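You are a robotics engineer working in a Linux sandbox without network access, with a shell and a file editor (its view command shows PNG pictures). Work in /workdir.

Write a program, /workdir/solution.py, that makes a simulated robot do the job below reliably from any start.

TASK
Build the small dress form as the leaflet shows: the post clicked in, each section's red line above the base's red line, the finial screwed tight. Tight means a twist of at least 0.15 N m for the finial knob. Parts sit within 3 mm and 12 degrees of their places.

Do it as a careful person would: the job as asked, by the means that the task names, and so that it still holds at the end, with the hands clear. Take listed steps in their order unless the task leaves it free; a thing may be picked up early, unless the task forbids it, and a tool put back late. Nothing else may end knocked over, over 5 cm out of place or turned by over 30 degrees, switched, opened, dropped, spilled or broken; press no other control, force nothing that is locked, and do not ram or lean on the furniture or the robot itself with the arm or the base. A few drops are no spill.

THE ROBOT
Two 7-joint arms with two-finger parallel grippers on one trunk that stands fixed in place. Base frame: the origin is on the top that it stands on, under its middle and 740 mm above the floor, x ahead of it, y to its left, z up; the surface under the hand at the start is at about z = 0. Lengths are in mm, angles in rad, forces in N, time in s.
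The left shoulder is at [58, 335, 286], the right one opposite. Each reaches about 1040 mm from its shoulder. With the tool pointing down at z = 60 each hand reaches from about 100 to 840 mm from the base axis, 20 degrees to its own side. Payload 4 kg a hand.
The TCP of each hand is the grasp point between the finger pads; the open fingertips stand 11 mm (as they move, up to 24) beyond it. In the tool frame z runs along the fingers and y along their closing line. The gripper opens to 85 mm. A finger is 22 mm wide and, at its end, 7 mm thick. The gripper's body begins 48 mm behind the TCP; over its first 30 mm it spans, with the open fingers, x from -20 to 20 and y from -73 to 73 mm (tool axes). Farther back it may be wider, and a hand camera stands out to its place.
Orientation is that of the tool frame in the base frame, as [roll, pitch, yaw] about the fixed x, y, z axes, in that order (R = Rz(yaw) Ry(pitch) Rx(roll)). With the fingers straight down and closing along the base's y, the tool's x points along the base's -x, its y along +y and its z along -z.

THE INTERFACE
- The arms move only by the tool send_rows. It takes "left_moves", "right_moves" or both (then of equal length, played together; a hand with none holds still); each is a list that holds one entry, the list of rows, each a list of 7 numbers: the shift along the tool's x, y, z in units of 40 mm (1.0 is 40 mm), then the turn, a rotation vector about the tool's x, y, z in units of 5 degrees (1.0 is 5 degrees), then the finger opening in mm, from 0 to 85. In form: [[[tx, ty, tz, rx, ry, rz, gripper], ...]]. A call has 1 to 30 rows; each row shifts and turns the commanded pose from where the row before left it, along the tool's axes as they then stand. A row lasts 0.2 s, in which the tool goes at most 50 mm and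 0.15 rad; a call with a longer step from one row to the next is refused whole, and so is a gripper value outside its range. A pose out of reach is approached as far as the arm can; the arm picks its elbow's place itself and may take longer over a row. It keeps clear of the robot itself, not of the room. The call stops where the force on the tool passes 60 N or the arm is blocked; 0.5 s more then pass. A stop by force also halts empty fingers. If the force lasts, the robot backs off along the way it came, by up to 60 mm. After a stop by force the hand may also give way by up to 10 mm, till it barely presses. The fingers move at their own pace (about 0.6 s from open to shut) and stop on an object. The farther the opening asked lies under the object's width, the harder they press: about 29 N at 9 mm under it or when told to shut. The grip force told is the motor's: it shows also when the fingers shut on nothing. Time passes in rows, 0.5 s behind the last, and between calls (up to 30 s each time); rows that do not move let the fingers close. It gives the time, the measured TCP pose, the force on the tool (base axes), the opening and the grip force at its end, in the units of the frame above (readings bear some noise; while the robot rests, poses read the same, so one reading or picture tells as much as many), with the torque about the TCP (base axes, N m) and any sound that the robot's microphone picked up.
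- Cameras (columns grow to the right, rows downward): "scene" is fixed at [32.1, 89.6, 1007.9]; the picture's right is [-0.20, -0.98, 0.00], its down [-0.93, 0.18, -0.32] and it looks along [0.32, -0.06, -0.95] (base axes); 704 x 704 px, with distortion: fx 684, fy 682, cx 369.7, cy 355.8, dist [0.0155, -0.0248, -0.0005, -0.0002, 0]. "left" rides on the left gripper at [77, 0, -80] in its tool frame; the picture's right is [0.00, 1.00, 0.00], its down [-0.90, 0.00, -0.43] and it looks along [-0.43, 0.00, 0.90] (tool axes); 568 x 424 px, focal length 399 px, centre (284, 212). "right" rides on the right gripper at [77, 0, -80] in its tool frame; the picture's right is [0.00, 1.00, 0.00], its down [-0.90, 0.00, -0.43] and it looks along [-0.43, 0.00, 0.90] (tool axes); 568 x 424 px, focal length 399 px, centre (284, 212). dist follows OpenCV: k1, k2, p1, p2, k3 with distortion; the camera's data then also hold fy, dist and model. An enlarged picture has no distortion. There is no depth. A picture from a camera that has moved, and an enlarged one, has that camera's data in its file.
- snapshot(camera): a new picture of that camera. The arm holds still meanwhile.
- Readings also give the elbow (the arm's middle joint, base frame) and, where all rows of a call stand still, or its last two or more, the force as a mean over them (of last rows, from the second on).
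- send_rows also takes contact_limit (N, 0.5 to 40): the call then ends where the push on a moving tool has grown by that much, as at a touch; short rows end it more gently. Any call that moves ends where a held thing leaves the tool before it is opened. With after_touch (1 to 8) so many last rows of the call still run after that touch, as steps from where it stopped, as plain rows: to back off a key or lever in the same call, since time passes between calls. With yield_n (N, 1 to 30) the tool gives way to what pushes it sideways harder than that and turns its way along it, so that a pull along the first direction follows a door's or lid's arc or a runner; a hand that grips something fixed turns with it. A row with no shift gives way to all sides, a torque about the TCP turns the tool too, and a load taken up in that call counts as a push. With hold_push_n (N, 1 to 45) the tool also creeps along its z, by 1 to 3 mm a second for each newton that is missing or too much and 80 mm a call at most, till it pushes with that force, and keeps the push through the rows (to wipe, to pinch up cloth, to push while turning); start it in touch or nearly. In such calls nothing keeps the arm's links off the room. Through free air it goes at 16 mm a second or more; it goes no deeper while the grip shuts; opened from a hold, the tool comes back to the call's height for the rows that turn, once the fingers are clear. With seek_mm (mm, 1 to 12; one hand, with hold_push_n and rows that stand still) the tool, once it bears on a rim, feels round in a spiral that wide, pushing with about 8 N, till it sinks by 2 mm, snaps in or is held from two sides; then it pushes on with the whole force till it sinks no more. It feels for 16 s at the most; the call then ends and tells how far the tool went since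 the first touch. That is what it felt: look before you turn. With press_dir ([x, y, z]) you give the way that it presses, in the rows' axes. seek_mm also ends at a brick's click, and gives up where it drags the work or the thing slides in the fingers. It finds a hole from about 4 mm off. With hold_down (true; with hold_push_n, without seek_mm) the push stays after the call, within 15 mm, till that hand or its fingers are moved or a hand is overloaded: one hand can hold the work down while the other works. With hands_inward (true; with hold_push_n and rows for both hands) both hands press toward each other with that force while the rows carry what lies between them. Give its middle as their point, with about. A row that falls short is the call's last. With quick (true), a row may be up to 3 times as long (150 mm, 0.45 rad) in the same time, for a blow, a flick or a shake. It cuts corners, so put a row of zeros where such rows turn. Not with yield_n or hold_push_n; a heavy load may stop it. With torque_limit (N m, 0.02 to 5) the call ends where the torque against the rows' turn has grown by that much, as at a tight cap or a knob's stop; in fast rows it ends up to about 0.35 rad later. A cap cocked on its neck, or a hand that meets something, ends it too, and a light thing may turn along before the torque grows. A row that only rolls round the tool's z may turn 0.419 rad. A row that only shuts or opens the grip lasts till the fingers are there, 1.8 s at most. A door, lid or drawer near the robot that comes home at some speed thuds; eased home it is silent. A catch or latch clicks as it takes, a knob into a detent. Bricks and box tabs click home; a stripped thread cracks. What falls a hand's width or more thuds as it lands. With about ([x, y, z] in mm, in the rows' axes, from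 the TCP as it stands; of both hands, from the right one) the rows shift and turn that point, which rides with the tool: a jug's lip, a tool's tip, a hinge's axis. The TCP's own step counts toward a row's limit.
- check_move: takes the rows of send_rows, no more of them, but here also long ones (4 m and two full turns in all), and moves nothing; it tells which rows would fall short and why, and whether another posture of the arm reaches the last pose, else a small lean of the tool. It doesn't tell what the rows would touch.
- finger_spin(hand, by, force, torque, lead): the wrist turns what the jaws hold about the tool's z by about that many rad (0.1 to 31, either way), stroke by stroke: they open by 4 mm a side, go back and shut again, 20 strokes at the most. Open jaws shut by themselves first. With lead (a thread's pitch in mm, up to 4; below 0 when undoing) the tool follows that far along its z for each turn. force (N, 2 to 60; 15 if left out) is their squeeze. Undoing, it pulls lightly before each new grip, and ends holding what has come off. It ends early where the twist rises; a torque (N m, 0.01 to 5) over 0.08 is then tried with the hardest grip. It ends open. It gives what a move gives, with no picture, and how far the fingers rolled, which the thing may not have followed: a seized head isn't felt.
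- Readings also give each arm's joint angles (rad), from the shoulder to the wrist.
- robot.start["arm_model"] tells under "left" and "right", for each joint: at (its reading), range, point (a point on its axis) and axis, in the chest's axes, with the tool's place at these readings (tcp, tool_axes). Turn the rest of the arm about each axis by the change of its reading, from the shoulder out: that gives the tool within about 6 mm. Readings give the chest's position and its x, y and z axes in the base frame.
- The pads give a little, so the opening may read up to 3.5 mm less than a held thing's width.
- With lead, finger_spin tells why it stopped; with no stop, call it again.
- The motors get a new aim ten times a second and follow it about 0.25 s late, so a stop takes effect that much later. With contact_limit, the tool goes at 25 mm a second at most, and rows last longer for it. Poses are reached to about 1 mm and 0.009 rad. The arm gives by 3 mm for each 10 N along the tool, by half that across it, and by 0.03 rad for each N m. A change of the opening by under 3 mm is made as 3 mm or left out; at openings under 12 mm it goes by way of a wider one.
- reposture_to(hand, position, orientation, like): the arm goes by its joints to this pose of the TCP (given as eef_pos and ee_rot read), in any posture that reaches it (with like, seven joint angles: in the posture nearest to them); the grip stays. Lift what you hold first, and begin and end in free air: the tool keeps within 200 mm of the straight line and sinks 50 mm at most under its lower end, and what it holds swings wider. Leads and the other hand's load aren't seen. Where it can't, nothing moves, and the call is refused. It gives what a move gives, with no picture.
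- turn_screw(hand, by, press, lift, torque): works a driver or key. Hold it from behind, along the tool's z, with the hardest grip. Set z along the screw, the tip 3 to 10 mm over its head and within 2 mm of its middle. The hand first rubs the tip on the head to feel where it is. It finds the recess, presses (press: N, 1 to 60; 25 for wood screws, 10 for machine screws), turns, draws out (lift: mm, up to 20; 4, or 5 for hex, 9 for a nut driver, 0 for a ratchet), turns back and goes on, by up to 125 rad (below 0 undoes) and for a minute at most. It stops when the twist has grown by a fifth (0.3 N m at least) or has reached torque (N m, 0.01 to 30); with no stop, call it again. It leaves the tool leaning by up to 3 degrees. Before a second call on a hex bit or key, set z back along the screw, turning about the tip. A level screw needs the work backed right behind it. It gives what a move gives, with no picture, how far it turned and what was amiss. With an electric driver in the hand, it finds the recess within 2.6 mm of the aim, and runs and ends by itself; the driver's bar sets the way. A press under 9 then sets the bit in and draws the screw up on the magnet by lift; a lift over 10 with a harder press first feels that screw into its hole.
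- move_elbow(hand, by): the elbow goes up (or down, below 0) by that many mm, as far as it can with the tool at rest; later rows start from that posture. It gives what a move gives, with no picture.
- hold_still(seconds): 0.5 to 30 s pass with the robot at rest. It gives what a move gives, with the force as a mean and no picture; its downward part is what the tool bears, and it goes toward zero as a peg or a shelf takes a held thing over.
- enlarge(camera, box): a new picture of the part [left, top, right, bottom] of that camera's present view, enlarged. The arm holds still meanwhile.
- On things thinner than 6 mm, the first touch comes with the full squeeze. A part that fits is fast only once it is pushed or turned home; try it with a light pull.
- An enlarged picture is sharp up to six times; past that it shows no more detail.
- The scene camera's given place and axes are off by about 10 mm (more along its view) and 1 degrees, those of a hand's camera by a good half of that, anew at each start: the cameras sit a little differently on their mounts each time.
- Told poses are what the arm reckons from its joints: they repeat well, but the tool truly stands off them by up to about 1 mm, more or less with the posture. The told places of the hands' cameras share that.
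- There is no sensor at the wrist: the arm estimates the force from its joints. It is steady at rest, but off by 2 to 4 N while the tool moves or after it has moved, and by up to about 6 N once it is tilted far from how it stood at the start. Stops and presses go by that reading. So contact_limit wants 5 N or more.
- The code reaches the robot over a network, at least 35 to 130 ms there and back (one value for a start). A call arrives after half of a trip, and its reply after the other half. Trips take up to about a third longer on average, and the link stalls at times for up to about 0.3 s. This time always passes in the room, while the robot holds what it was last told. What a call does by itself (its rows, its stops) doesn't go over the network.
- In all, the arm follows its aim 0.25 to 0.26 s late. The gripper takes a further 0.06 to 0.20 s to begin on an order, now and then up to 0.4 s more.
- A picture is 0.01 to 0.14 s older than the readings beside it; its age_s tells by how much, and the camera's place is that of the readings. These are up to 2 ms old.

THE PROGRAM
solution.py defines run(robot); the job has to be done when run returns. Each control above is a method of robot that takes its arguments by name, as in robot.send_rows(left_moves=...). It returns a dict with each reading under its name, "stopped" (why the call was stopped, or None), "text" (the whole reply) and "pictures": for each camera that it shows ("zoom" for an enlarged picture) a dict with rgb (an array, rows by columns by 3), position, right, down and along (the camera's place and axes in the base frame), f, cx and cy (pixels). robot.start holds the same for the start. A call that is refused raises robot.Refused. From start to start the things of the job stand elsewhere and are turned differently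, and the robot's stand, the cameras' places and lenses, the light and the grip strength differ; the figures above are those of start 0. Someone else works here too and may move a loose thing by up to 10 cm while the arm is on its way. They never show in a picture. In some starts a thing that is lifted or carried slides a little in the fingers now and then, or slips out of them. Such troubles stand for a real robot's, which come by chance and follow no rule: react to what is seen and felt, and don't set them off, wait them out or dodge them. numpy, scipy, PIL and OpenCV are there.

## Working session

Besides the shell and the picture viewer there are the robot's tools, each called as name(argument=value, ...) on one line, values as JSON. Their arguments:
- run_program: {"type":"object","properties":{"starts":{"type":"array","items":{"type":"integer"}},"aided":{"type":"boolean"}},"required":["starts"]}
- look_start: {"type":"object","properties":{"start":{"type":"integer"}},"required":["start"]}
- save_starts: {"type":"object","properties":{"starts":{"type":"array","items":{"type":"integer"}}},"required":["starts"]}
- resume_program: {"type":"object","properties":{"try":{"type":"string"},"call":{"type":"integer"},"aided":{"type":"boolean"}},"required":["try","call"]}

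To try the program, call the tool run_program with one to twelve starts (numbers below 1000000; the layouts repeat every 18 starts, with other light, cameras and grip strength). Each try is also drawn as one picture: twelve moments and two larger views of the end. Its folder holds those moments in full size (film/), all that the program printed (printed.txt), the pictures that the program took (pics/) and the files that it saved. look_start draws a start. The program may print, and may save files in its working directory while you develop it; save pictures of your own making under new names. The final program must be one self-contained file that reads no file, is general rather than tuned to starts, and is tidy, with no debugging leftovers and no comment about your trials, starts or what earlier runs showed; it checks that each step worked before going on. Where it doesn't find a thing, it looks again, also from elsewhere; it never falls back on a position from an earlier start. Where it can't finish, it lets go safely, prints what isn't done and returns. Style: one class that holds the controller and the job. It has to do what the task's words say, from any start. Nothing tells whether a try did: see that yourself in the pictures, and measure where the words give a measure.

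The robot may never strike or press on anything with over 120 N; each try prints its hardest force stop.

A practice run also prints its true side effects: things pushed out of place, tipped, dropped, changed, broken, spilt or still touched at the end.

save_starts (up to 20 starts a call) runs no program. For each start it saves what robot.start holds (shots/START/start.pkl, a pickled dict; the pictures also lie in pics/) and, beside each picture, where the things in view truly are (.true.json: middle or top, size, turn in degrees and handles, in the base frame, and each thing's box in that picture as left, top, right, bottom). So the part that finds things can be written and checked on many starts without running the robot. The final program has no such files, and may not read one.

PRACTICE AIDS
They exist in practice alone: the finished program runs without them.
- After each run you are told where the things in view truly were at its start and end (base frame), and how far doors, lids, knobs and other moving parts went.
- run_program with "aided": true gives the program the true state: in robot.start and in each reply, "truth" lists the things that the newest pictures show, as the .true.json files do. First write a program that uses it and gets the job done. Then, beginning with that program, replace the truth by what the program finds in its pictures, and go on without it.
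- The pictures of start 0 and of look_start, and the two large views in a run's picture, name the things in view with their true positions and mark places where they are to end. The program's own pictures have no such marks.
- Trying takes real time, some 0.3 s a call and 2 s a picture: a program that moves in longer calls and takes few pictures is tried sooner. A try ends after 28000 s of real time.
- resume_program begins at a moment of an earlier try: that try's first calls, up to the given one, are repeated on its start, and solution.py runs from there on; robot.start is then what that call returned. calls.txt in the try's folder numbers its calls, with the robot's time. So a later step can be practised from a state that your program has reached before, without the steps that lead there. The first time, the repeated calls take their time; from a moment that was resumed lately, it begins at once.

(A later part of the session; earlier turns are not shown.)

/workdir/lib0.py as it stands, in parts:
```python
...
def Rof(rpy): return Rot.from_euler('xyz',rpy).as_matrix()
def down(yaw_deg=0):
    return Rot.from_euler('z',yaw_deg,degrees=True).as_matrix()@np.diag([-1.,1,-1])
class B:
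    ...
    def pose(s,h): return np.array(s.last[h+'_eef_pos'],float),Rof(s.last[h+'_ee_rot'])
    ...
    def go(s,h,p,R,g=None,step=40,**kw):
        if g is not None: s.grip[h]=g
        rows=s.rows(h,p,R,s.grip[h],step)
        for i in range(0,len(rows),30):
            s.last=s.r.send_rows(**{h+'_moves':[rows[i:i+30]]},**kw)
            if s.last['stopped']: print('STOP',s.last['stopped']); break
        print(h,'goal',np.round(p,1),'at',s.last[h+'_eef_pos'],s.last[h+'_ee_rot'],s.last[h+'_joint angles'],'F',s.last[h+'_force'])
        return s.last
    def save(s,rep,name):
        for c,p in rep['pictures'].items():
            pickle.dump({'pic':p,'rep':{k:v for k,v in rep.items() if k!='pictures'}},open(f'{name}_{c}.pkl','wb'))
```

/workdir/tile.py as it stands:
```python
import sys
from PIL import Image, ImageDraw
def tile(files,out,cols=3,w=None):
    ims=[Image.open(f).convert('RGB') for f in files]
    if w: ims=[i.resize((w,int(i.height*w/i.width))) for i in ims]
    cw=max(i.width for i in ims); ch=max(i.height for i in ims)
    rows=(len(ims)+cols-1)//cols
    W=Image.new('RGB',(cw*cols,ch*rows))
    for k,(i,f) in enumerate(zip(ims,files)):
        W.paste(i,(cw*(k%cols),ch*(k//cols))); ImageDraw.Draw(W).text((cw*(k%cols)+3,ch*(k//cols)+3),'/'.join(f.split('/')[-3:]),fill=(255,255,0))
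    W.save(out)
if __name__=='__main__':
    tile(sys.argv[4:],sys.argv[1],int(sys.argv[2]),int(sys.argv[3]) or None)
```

View /workdir/v/a.png

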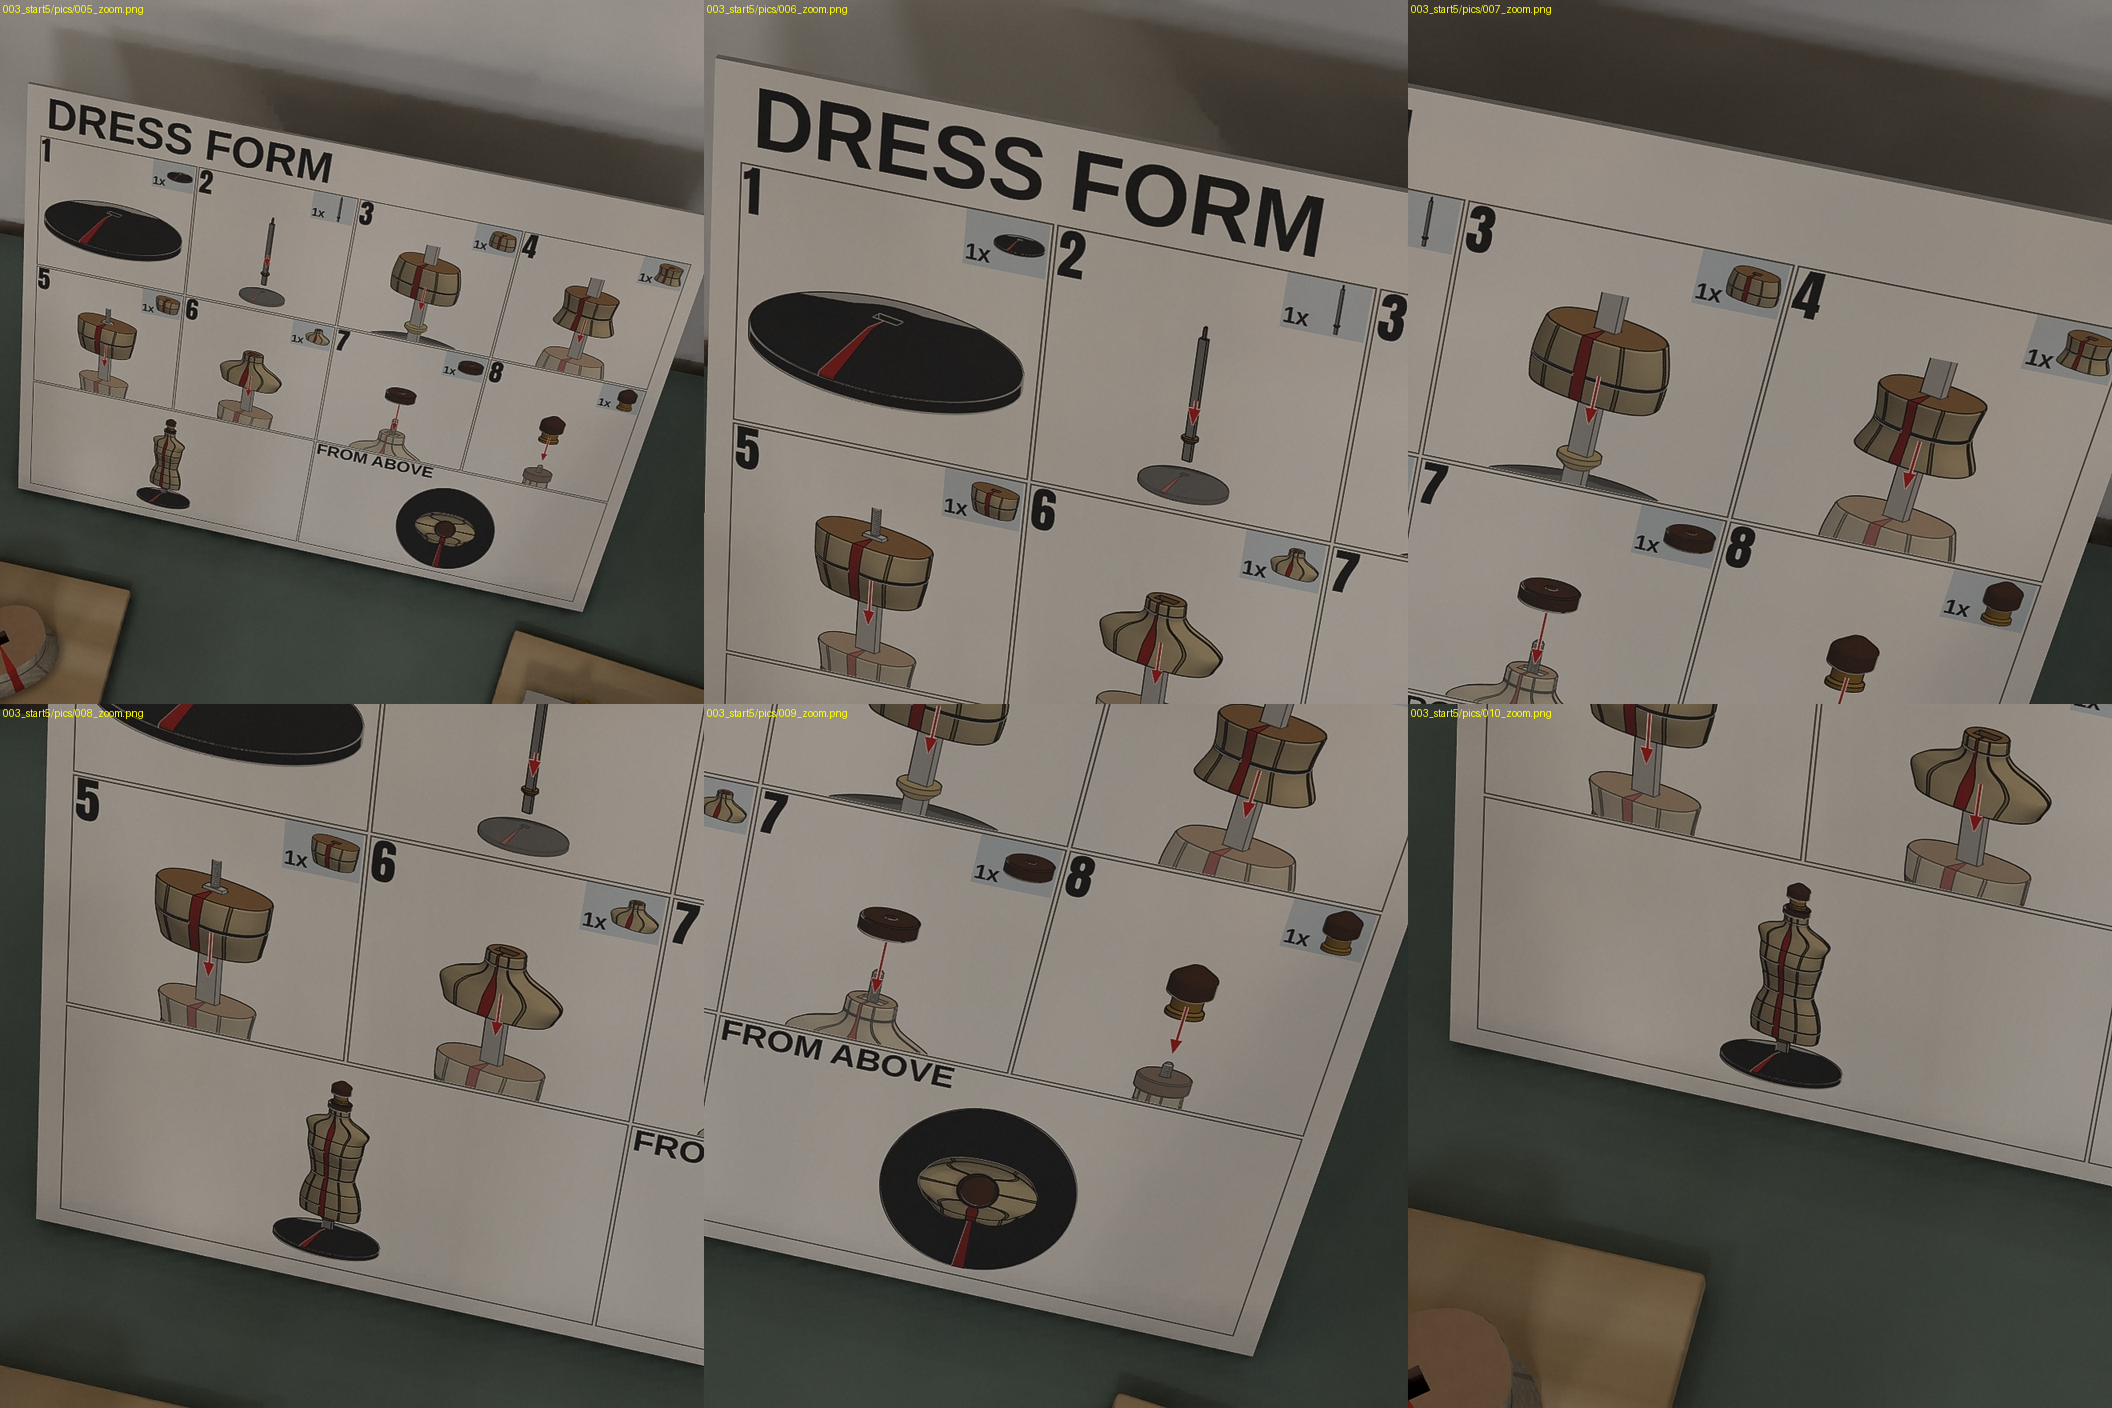

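```bash
cd /workdir; cat lib0.py > solution.py; cat >> solution.py <<'EOF'
def proj(p,X):
    d=np.array(X)-p['position']; z=d@p['along']
    return np.array([p['cx']+p['f']*(d@p['right'])/z,p['cy']+p['f']*(d@p['down'])/z]),z
def run(robot):
    b=B(robot)
    T={t['name']:t for t in robot.start['truth']}
    def look(h,X,yaw,pitch,dist,half,name):
        R=down(yaw)@Rot.from_euler('y',pitch,degrees=True).as_matrix()
        al=R@np.array([-0.43,0,0.903]); cam=np.array(X)-al*dist
        b.go(h,cam-R@np.array([77,0,-80]),R)
        r=robot.snapshot(camera=h); b.save(r,name+'_full')
        uv,z=proj(r['pictures'][h],X); w=half*399/z
        r=robot.enlarge(camera=h,box=[int(uv[0]-w),int(uv[1]-w*.75),int(uv[0]+w),int(uv[1]+w*.75)]); b.save(r,name)
        print(r['text'],r['pictures']['zoom']['rgb'].shape)
    b.go('right',[330,-300,300],down(0))
    for n in ['hip','waist','bust','shoulder']:
        look('left',T[n+' section']['centre'],0,0,260,75,n)
    b.go('left',[330,300,300],down(0))
    c=np.array(T['form post']['centre']); y=np.radians(T['form post']['yaw']); d=np.array([np.sin(y),-np.cos(y),0])
    look('right',c-d*90,0,0,230,50,'postfoot')
    look('right',c+d*100,0,0,230,50,'posttip')
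    look('right',c,0,0,260,140,'post')
    look('right',T['finial knob']['centre'],0,0,230,45,'finial')
    look('right',T['finial knob']['centre'],90,0,230,45,'finial2')
    look('right',T['neck disc']['centre'],0,0,230,45,'disc')
    look('right',T['dress form base']['centre'],0,0,230,45,'socket')
    look('right',T['dress form base']['centre'],0,0,260,110,'base')
EOF
```

```text
(no output)
```

run_program(starts=[0], aided=true)

```text
start 0: the program ran to its end; ended at 33 s after 38 calls; force stops 0; side effects: none; picture: runs/004_start0/film.png
truly, at the start (base frame, mm): dress form base middle [397.0, 10.0, 14.0], turned 89.0 degrees; hip section middle [248.0, 357.0, 31.0], turned 27.0 degrees; waist section middle [417.0, 219.0, 32.0], turned -106.0 degrees; bust section middle [292.0, 233.0, 30.0], turned 61.0 degrees; shoulder section middle [490.0, 341.0, 30.0], turned 113.0 degrees; neck disc middle [276.0, -205.0, 14.0], turned 70.0 degrees; form post middle [407.0, -278.0, 27.0], turned -1.0 degrees; finial knob middle [332.0, -269.0, 22.0], turned 151.0 degrees; torso parts board middle [363.0, 288.0, 5.0], turned -91.0 degrees; dress form leaflet middle [608.0, -21.0, 133.0], turned -87.0 degrees; blue sample shorts middle [350.0, 543.0, 31.0], its own corners (two of the hem, then the upper outer ends) [[308.0, 503.0, 1.0], [435.0, 531.0, 2.0], [400.0, 580.0, 2.0], [264.0, 590.0, 1.0]], the middle of its top edge [353.0, 651.0, 4.0], 23% lying open; post parts board middle [362.0, -277.0, 14.0], turned -91.0 degrees
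truly, at the end (base frame, mm): dress form base middle [397.0, 10.0, 14.0], turned 89.0 degrees; hip section middle [248.0, 357.0, 31.0], turned 27.0 degrees; waist section middle [417.0, 219.0, 32.0], turned -106.0 degrees; bust section middle [292.0, 233.0, 30.0], turned 61.0 degrees; shoulder section middle [490.0, 341.0, 30.0], turned 113.0 degrees; neck disc middle [276.0, -205.0, 14.0], turned 70.0 degrees; form post middle [407.0, -278.0, 27.0], turned -1.0 degrees; finial knob middle [332.0, -269.0, 22.0], turned 151.0 degrees; dress form leaflet middle [608.0, -21.0, 133.0], turned -87.0 degrees; torso parts board middle [363.0, 288.0, 5.0], turned -91.0 degrees; post parts board middle [362.0, -277.0, 14.0], turned -91.0 degrees; blue sample shorts middle [350.0, 543.0, 31.0], its own corners (two of the hem, then the upper outer ends) [[308.0, 503.0, 1.0], [435.0, 531.0, 2.0], [400.0, 580.0, 2.0], [264.0, 590.0, 1.0]], the middle of its top edge [353.0, 651.0, 4.0], 23% lying open
as an f, cx and cy of its own (424, 568, 3)
left goal [382.2 219.  186.8] at [382.9, 218.0, 185.4] [3.14, -0.004, -3.14] [-0.469, 0.449, -1.077, 1.993, 0.475, 0.983, 2.299] F [-1.7, 1.6, -1.1]
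2.45 times; it has an f, cx and cy of its own (424, 568, 3)
left goal [257.2 233.  184.8] at [257.0, 233.8, 184.5] [3.14, -0.002, -3.14] [-1.068, 0.117, -1.574, 2.314, 0.161, 0.836, 2.525] F [-0.6, 0.5, 0.6]
2.47 times; it has an f, cx and cy of its own (424, 568, 3)
left goal [455.2 341.  184.8] at [455.5, 340.5, 185.3] [3.141, 0.002, 3.141] [-0.745, 0.579, -1.068, 1.838, 0.578, 1.073, 2.597] F [-0.2, 0.8, -0.2]
2.47 times; it has an f, cx and cy of its own (424, 568, 3)
left goal [330 300 300] at [329.9, 300.5, 301.1] [-3.142, 0.005, 3.141] [-1.503, 0.244, -1.834, 1.922, 0.248, 1.288, 2.733] F [0.2, 2.1, -0.5]
right goal [ 386.7 -188.   154.7] at [386.3, -188.6, 155.0] [3.14, 0.002, -3.136] [0.321, 0.321, -0.105, 2.032, 0.045, 0.789, 2.695] F [0.1, -0.8, 1.0]
3.26 times; it has an f, cx and cy of its own (424, 568, 3)
right goal [ 383.4 -378.   154.7] at [383.2, -378.4, 155.2] [3.138, 0.003, 3.14] [-0.565, 0.307, -0.508, 2.105, 0.208, 0.773, 3.07] F [0.9, -0.4, 0.1]
3.26 times; it has an f, cx and cy of its own (424, 568, 3)
right goal [ 372.2 -278.   181.8] at [371.4, -277.3, 181.7] [-3.135, 0.002, 3.14] [-0.372, 0.251, -0.651, 2.086, 0.209, 0.866, 2.738] F [2.9, -0.1, 1.5]
1.32 times; it has an f, cx and cy of its own (424, 568, 3)
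right goal [ 310.1 -269.   149.7] at [310.6, -269.3, 149.7] [3.14, 0.004, 3.136] [-0.361, 0.194, -0.675, 2.3, 0.188, 0.695, 2.69] F [1.1, 0.1, 1.7]
3.62 times; it has an f, cx and cy of its own (424, 568, 3)
right goal [ 332.  -290.9  149.7] at [331.0, -289.9, 148.6] [3.131, 0.002, -1.567] [-0.688, 1.309, -2.019, 2.243, 1.073, 1.735, 3.06] F [0.9, 1.5, 1.2]
3.62 times; it has an f, cx and cy of its own (424, 568, 3)
right goal [ 254.1 -205.   141.7] at [253.8, -205.0, 142.3] [3.141, 0.002, 3.138] [-0.504, 0.791, -1.702, 2.375, 0.906, 1.112, 1.374] F [1.0, 0.6, -0.7]
3.62 times; it has an f, cx and cy of its own (424, 568, 3)
right goal [375.1  10.  141.7] at [374.4, 10.3, 141.4] [-3.14, 0.002, -3.136] [0.138, 0.974, -1.321, 1.674, 0.981, 1.309, 1.494] F [2.5, -0.1, -0.5]
3.62 times; it has an f, cx and cy of its own (424, 568, 3)
right goal [362.2  10.  168.8] at [362.6, 10.6, 167.8] [-3.14, 0.002, -3.136] [0.134, 0.939, -1.372, 1.663, 0.946, 1.358, 1.484] F [2.3, -0.5, -1.4]
1.67 times; it has an f, cx and cy of its own (424, 568, 3)
```

```bash
cd /workdir; python3 tile.py v/a.png 3 0 runs/004_start0/pics/*zoom.png; ls runs/004_start0
```

```text
base_full_right.pkl
base_zoom.pkl
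bust_full_left.pkl
bust_zoom.pkl
calls.txt
disc_full_right.pkl
disc_zoom.pkl
film
film.png
finial2_full_right.pkl
finial2_zoom.pkl
finial_full_right.pkl
finial_zoom.pkl
hip_full_left.pkl
hip_zoom.pkl
pics
post_full_right.pkl
post_zoom.pkl
postfoot_full_right.pkl
postfoot_zoom.pkl
posttip_full_right.pkl
posttip_zoom.pkl
printed.txt
shoulder_full_left.pkl
shoulder_zoom.pkl
socket_full_right.pkl
socket_zoom.pkl
solution.py
waist_full_left.pkl
waist_zoom.pkl
```

View /workdir/v/a.png

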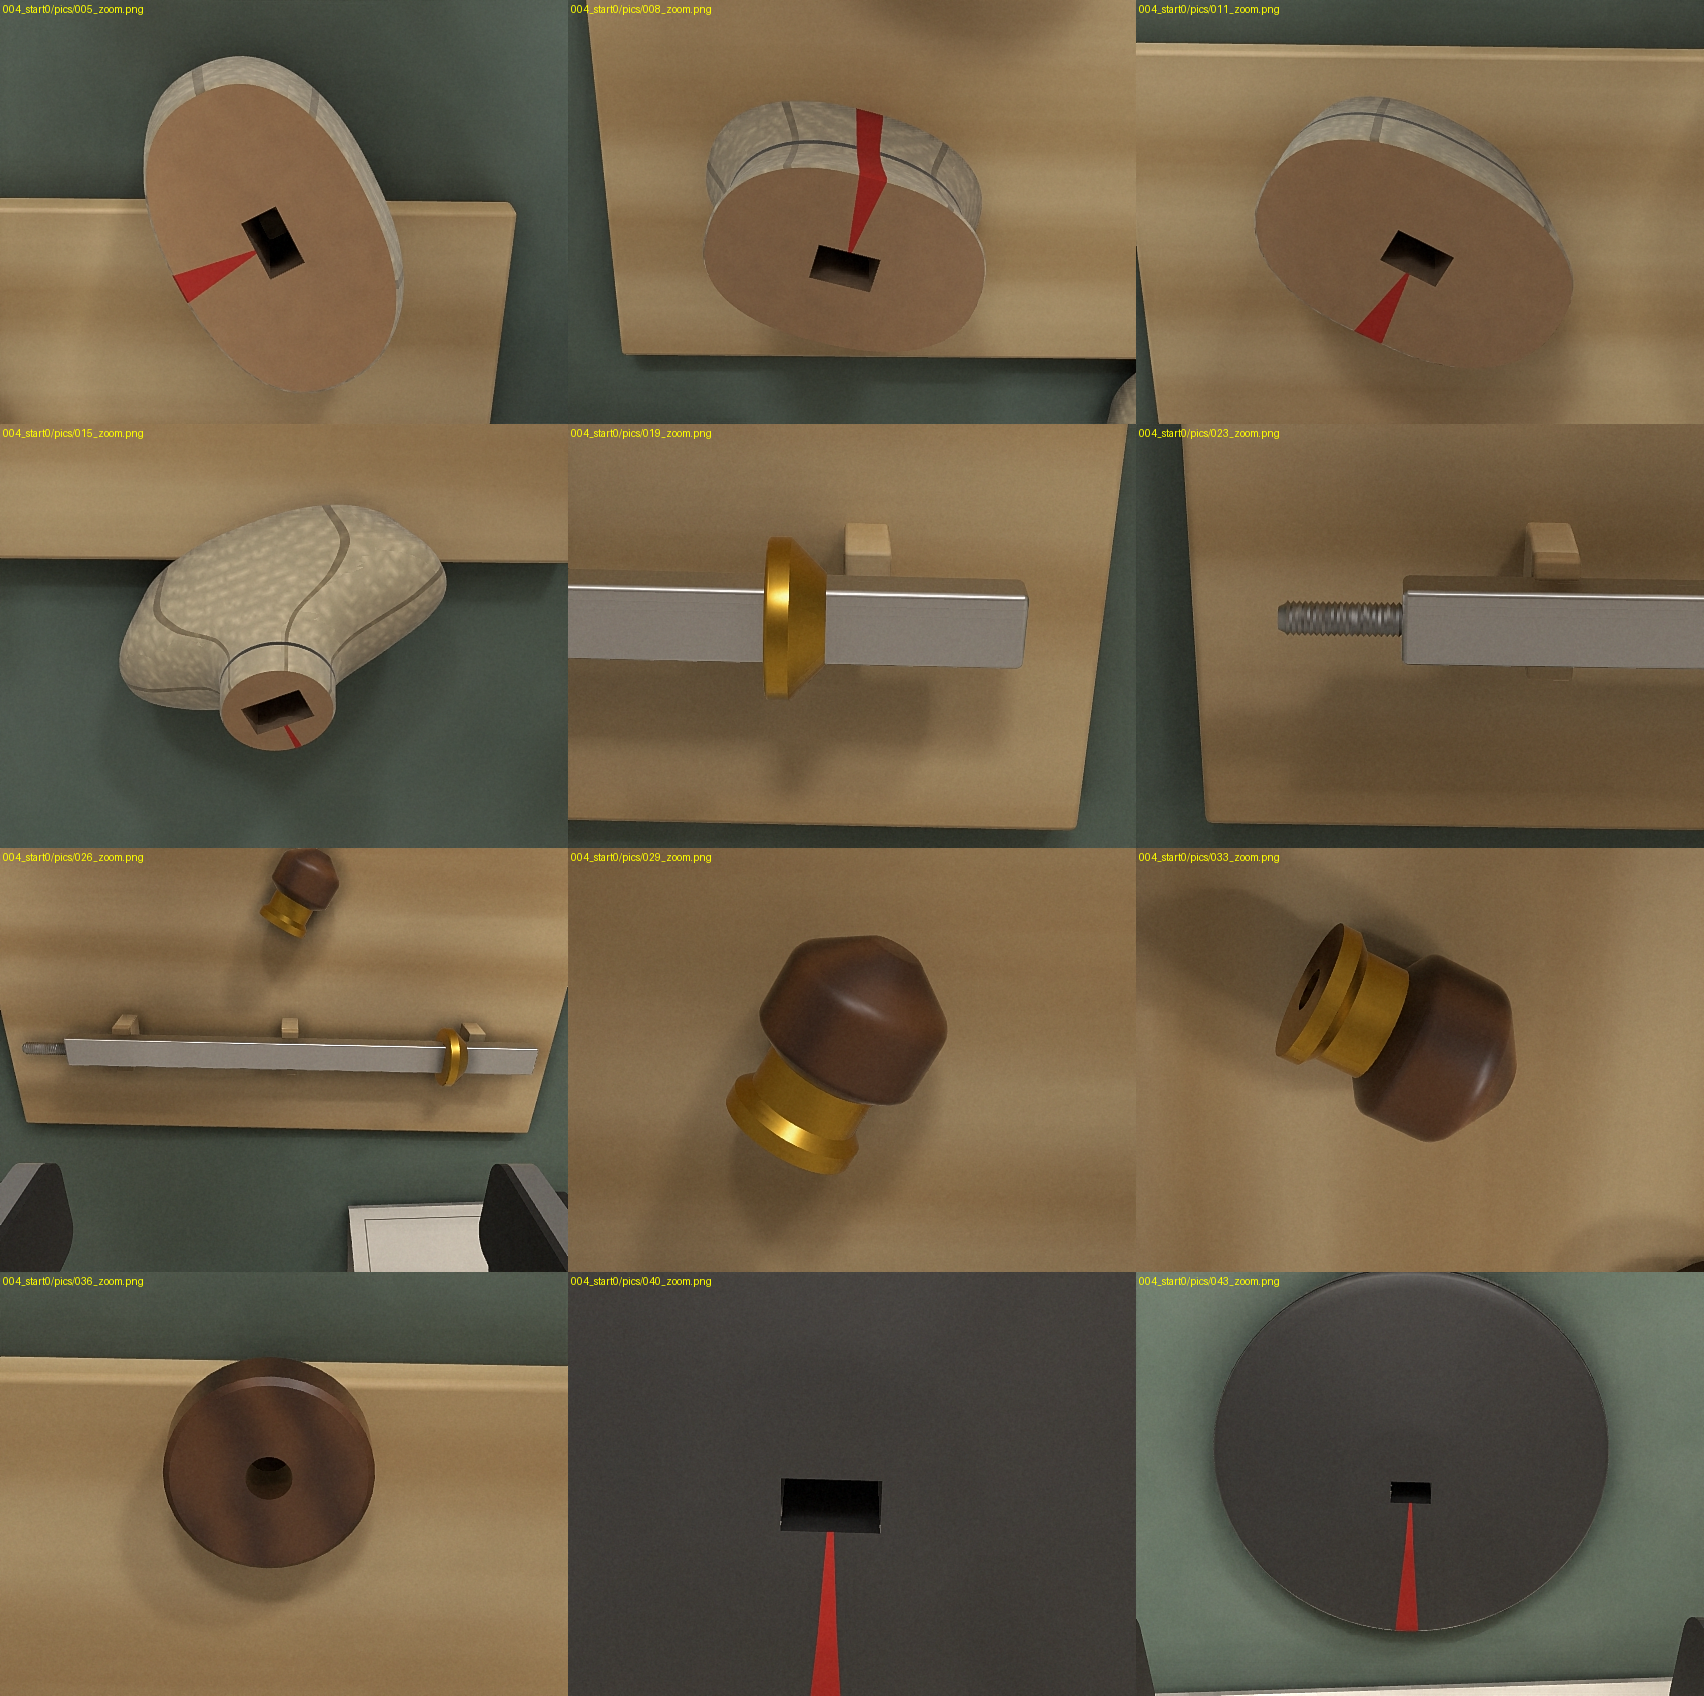

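```bash
cd /workdir; cat >> lib0.py <<'EOF'
def proj(p,X):
    d=np.array(X)-p['position']; z=d@p['along']
    return np.stack([p['cx']+p['f']*(d@p['right'])/z,p['cy']+p['f']*(d@p['down'])/z],-1),z
def lean(yaw,pitch): return down(yaw)@Rot.from_euler('y',pitch,degrees=True).as_matrix()
def zoom(b,h,X,half,name):
    R=b.pose(h)[1]; cam=b.pose(h)[0]+R@np.array([77,0,-80])
    p=dict(position=cam,along=R@[-.43,0,.903],right=R@[0,1,0],down=R@[-.903,0,-.43],f=399,cx=284,cy=212)
    uv,z=proj(p,X); w=half*399/z
    r=b.r.enlarge(camera=h,box=[max(0,int(uv[0]-w)),max(0,int(uv[1]-w*.75)),min(568,int(uv[0]+w)),min(424,int(uv[1]+w*.75))]); b.save(r,name)
    return r
def look(b,h,X,yaw,pitch,dist,half,name):
    R=lean(yaw,pitch)
    al=R@np.array([-0.43,0,0.903]); cam=np.array(X)-al*dist
    b.go(h,cam-R@np.array([77,0,-80]),R)
    return zoom(b,h,X,half,name)
EOF
cat lib0.py > solution.py; cat >> solution.py <<'EOF'
def run(robot):
    b=B(robot)
    b.go('right',[330,-330,380],down(0))
    b.go('left',[380,120,250],down(0))
    X=[380,120,330]
    look(b,'right',X,90,-50,340,150,'g0')
    b.go('left',[380,120,250],down(0),g=50)
    zoom(b,'right',X,150,'g1')
    zoom(b,'right',[380,120,270],70,'g2')
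    b.go('left',[380,120,250],down(90),g=50)
    zoom(b,'right',X,150,'g3')
    zoom(b,'right',[380,120,270],70,'g4')
    b.go('left',[380,120,250],down(45),g=50)
    zoom(b,'right',X,150,'g5')
EOF
```

```text
(no output)
```

run_program(starts=[0], aided=true)

```text
start 0: the program ran to its end; ended at 14 s after 12 calls; force stops 0; side effects: none; picture: runs/005_start0/film.png
truly, at the start (base frame, mm): dress form base middle [397.0, 10.0, 14.0], turned 89.0 degrees; hip section middle [248.0, 357.0, 31.0], turned 27.0 degrees; waist section middle [417.0, 219.0, 32.0], turned -106.0 degrees; bust section middle [292.0, 233.0, 30.0], turned 61.0 degrees; shoulder section middle [490.0, 341.0, 30.0], turned 113.0 degrees; neck disc middle [276.0, -205.0, 14.0], turned 70.0 degrees; form post middle [407.0, -278.0, 27.0], turned -1.0 degrees; finial knob middle [332.0, -269.0, 22.0], turned 151.0 degrees; torso parts board middle [363.0, 288.0, 5.0], turned -91.0 degrees; dress form leaflet middle [608.0, -21.0, 133.0], turned -87.0 degrees; blue sample shorts middle [350.0, 543.0, 31.0], its own corners (two of the hem, then the upper outer ends) [[308.0, 503.0, 1.0], [435.0, 531.0, 2.0], [400.0, 580.0, 2.0], [264.0, 590.0, 1.0]], the middle of its top edge [353.0, 651.0, 4.0], 23% lying open; post parts board middle [362.0, -277.0, 14.0], turned -91.0 degrees
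truly, at the end (base frame, mm): dress form base middle [397.0, 10.0, 14.0], turned 89.0 degrees; hip section middle [248.0, 357.0, 31.0], turned 27.0 degrees; waist section middle [417.0, 219.0, 32.0], turned -106.0 degrees; bust section middle [292.0, 233.0, 30.0], turned 61.0 degrees; shoulder section middle [490.0, 341.0, 30.0], turned 113.0 degrees; neck disc middle [276.0, -205.0, 14.0], turned 70.0 degrees; form post middle [407.0, -278.0, 27.0], turned -1.0 degrees; finial knob middle [332.0, -269.0, 22.0], turned 151.0 degrees; torso parts board middle [363.0, 288.0, 5.0], turned -91.0 degrees; dress form leaflet middle [608.0, -21.0, 133.0], turned -87.0 degrees
right goal [ 330 -330  380] at [329.8, -330.3, 379.6] [3.14, 0.0, 3.14] [0.557, -0.134, 0.48, 1.737, 0.059, 1.525, 3.058] F [1.4, -0.6, -0.1]
left goal [380 120 250] at [379.6, 120.3, 250.6] [3.14, 0.005, 3.14] [0.021, 0.314, -0.728, 1.763, 0.234, 1.147, 2.321] F [-0.1, 1.2, 0.0]
right goal [380.  -98.4 422.9] at [379.6, -97.9, 423.5] [3.142, 0.874, -1.571] [2.587, -1.34, 0.564, 1.817, 0.99, 1.538, 3.054] F [1.8, -0.5, -0.2]
left goal [380 120 250] at [380.4, 120.2, 249.3] [-3.14, 0.003, 3.14] [0.019, 0.318, -0.728, 1.765, 0.232, 1.143, 2.325] F [-0.5, 2.3, -0.6]
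left goal [380 120 250] at [380.6, 119.7, 250.9] [3.14, 0.002, -1.567] [0.253, 0.269, -0.412, 1.761, 0.119, 1.138, 0.866] F [0.2, 0.2, 0.4]
left goal [380 120 250] at [379.6, 120.0, 250.3] [-3.138, 0.003, -2.362] [0.136, 0.284, -0.565, 1.766, 0.169, 1.134, 1.606] F [0.7, 1.6, -0.2]
```

```bash
cd /workdir; cat > t1.py <<'EOF'
from lib0 import *
import cv2
ims=[]
for n in ['g0','g1','g2','g3','g4','g5']:
    d=pickle.load(open(f'runs/005_start0/{n}_zoom.pkl','rb')); p=d['pic']; r=d['rep']
    T=np.array(r['left_eef_pos']); R=Rof(r['left_ee_rot'])
    im=(255*(p['rgb']/255.)**0.55).astype(np.uint8); im=cv2.resize(im,None,fx=1.5,fy=1.5)
    ax=0 if n in('g0','g1','g2') else 1
    if n!='g5':
      for a in range(-120,121,20):
        for z in range(-220,41,20):
            v=np.zeros(3); v[ax]=a; v[2]=z
            uv,_=proj(p,T+R@v); cv2.circle(im,tuple(int(x*1.5) for x in uv),3 if a==0 or z==0 else 1,(255,0,0) if a==0 or z==0 else (0,255,255),-1)
    ims.append(im[::-1,::-1] if 0 else im)
W=np.vstack([np.hstack(ims[0:2]),np.hstack(ims[2:4]),np.hstack(ims[4:6])])
Image.fromarray(W).save('v/a.png')
EOF
python3 t1.py
```

```text
Traceback (most recent call last):
  File "/workdir/t1.py", line 6, in <module>
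    T=np.array(r['left_eef_pos']); R=Rof(r['left_ee_rot'])
               ~^^^^^^^^^^^^^^^^
KeyError: 'left_eef_pos'
```

View /workdir/v/a.png

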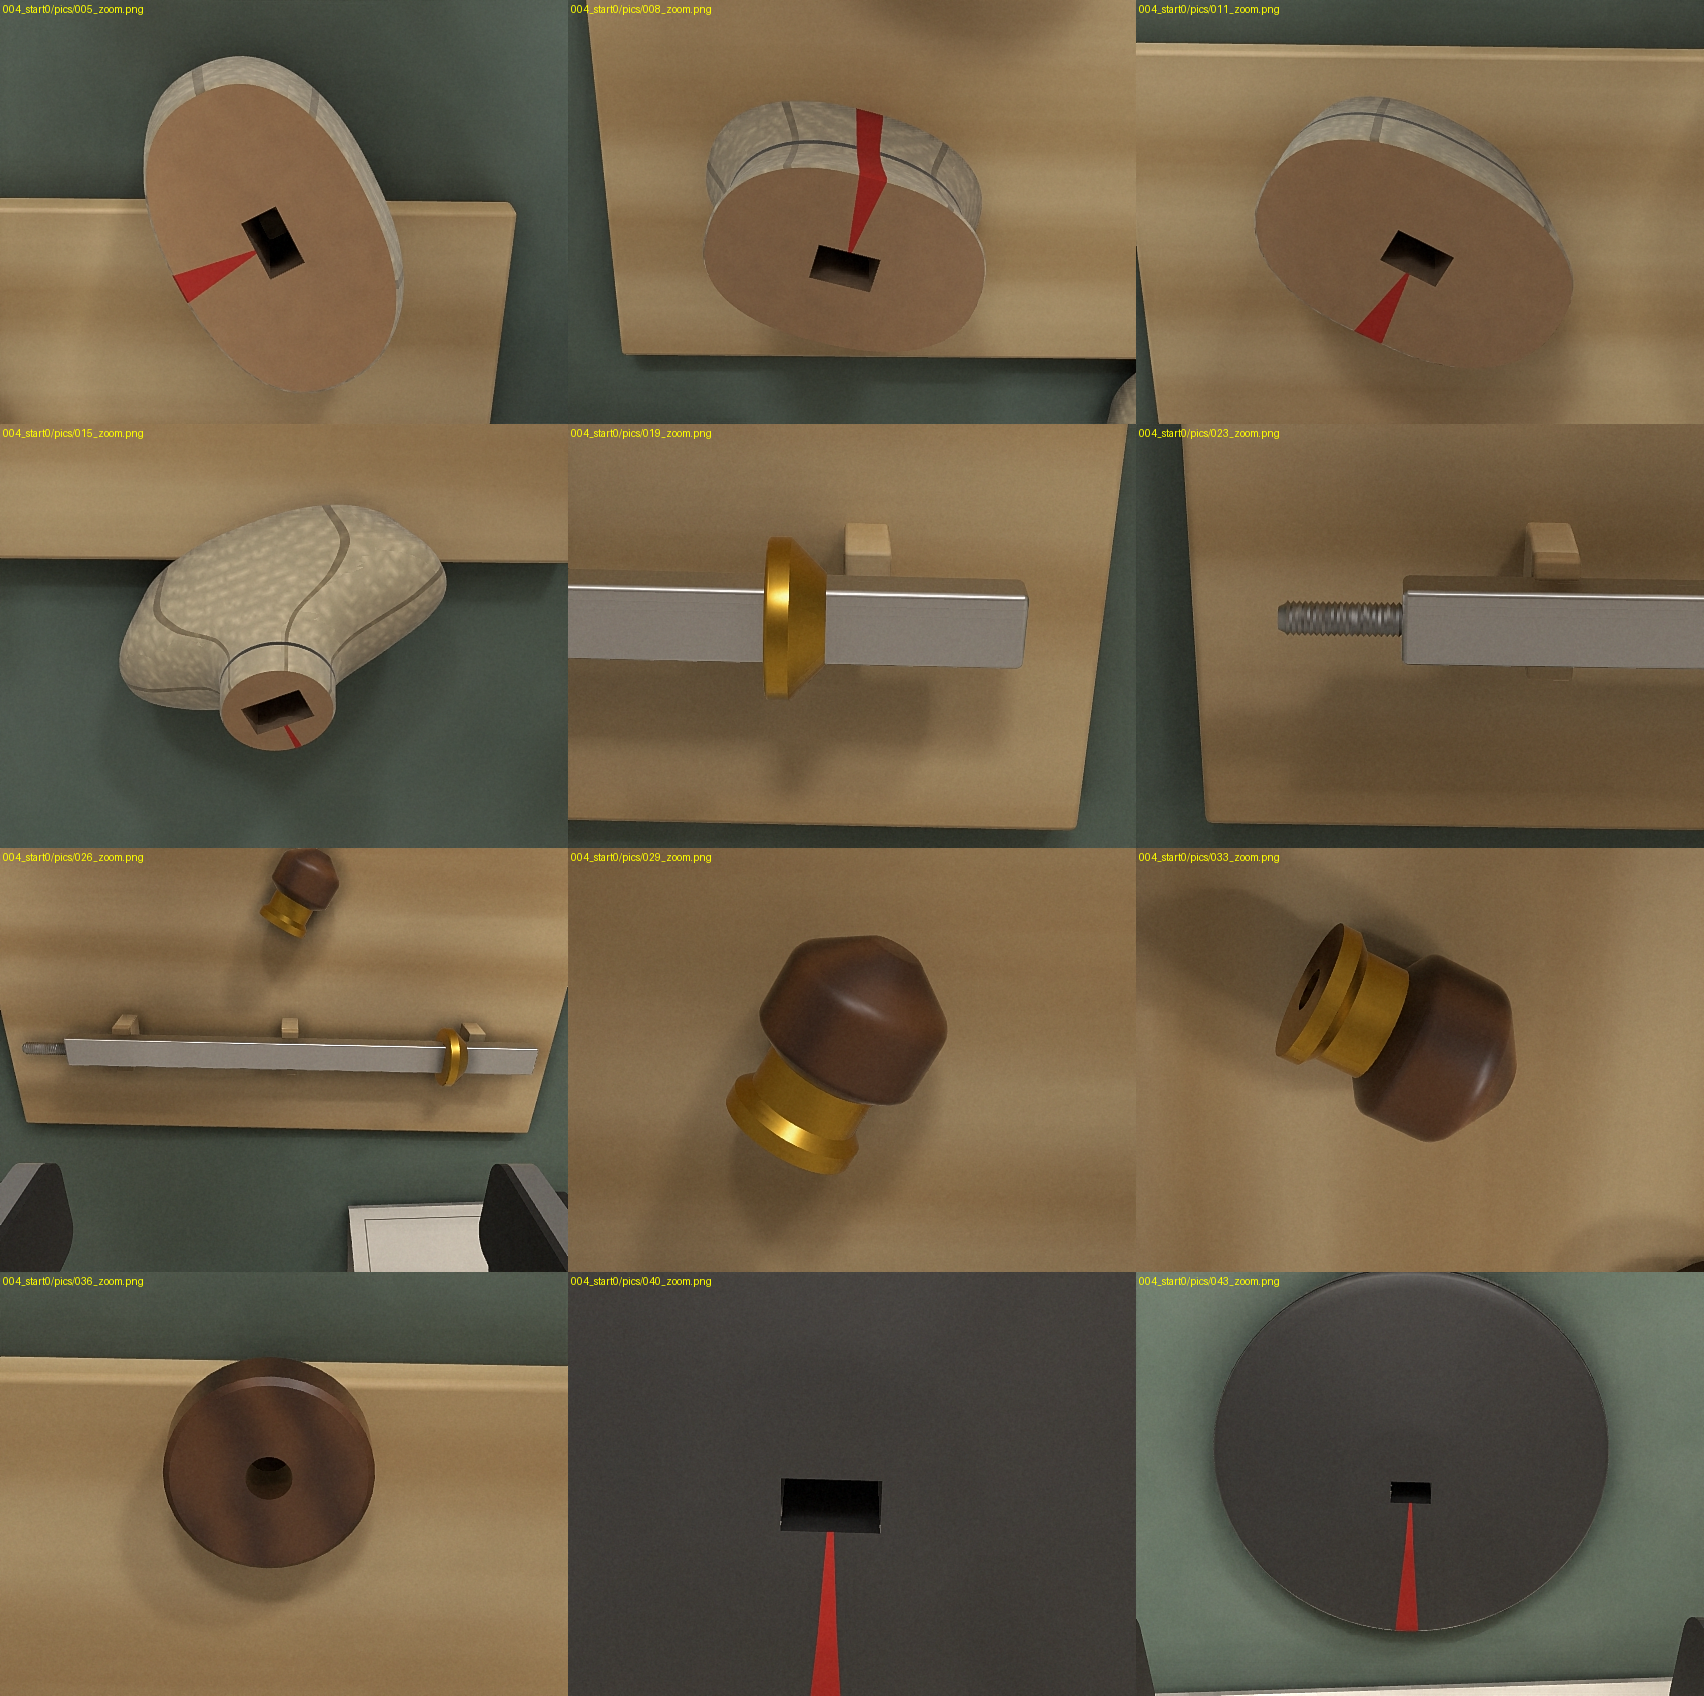

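```bash
cd /workdir; python3 - <<'EOF'
import re
s=open('t1.py').read()
s=s.replace("T=np.array(r['left_eef_pos']); R=Rof(r['left_ee_rot'])","T=np.array([380,120,250.]); R=down({'g3':90,'g4':90,'g5':45}.get(n,0)); print(r.keys(),{k:v for k,v in p.items() if k!='rgb'}) if n=='g2' else 0")
open('t1.py','w').write(s)
EOF
python3 t1.py
```

```text
dict_keys(['stopped', 'text', '3.59 times; it has an f, cx and cy of its own', 'truth']) {'position': array([ 379.9, -209.2,  416.6]), 'right': array([-1.e+00,  2.e-04,  6.e-04]), 'down': array([6.000e-04, 2.491e-01, 9.685e-01]), 'along': array([ 1.000e-04,  9.685e-01, -2.491e-01]), 'f': 1433.5, 'cx': 287.6, 'cy': 452.7, 'age_s': 0.028}
```

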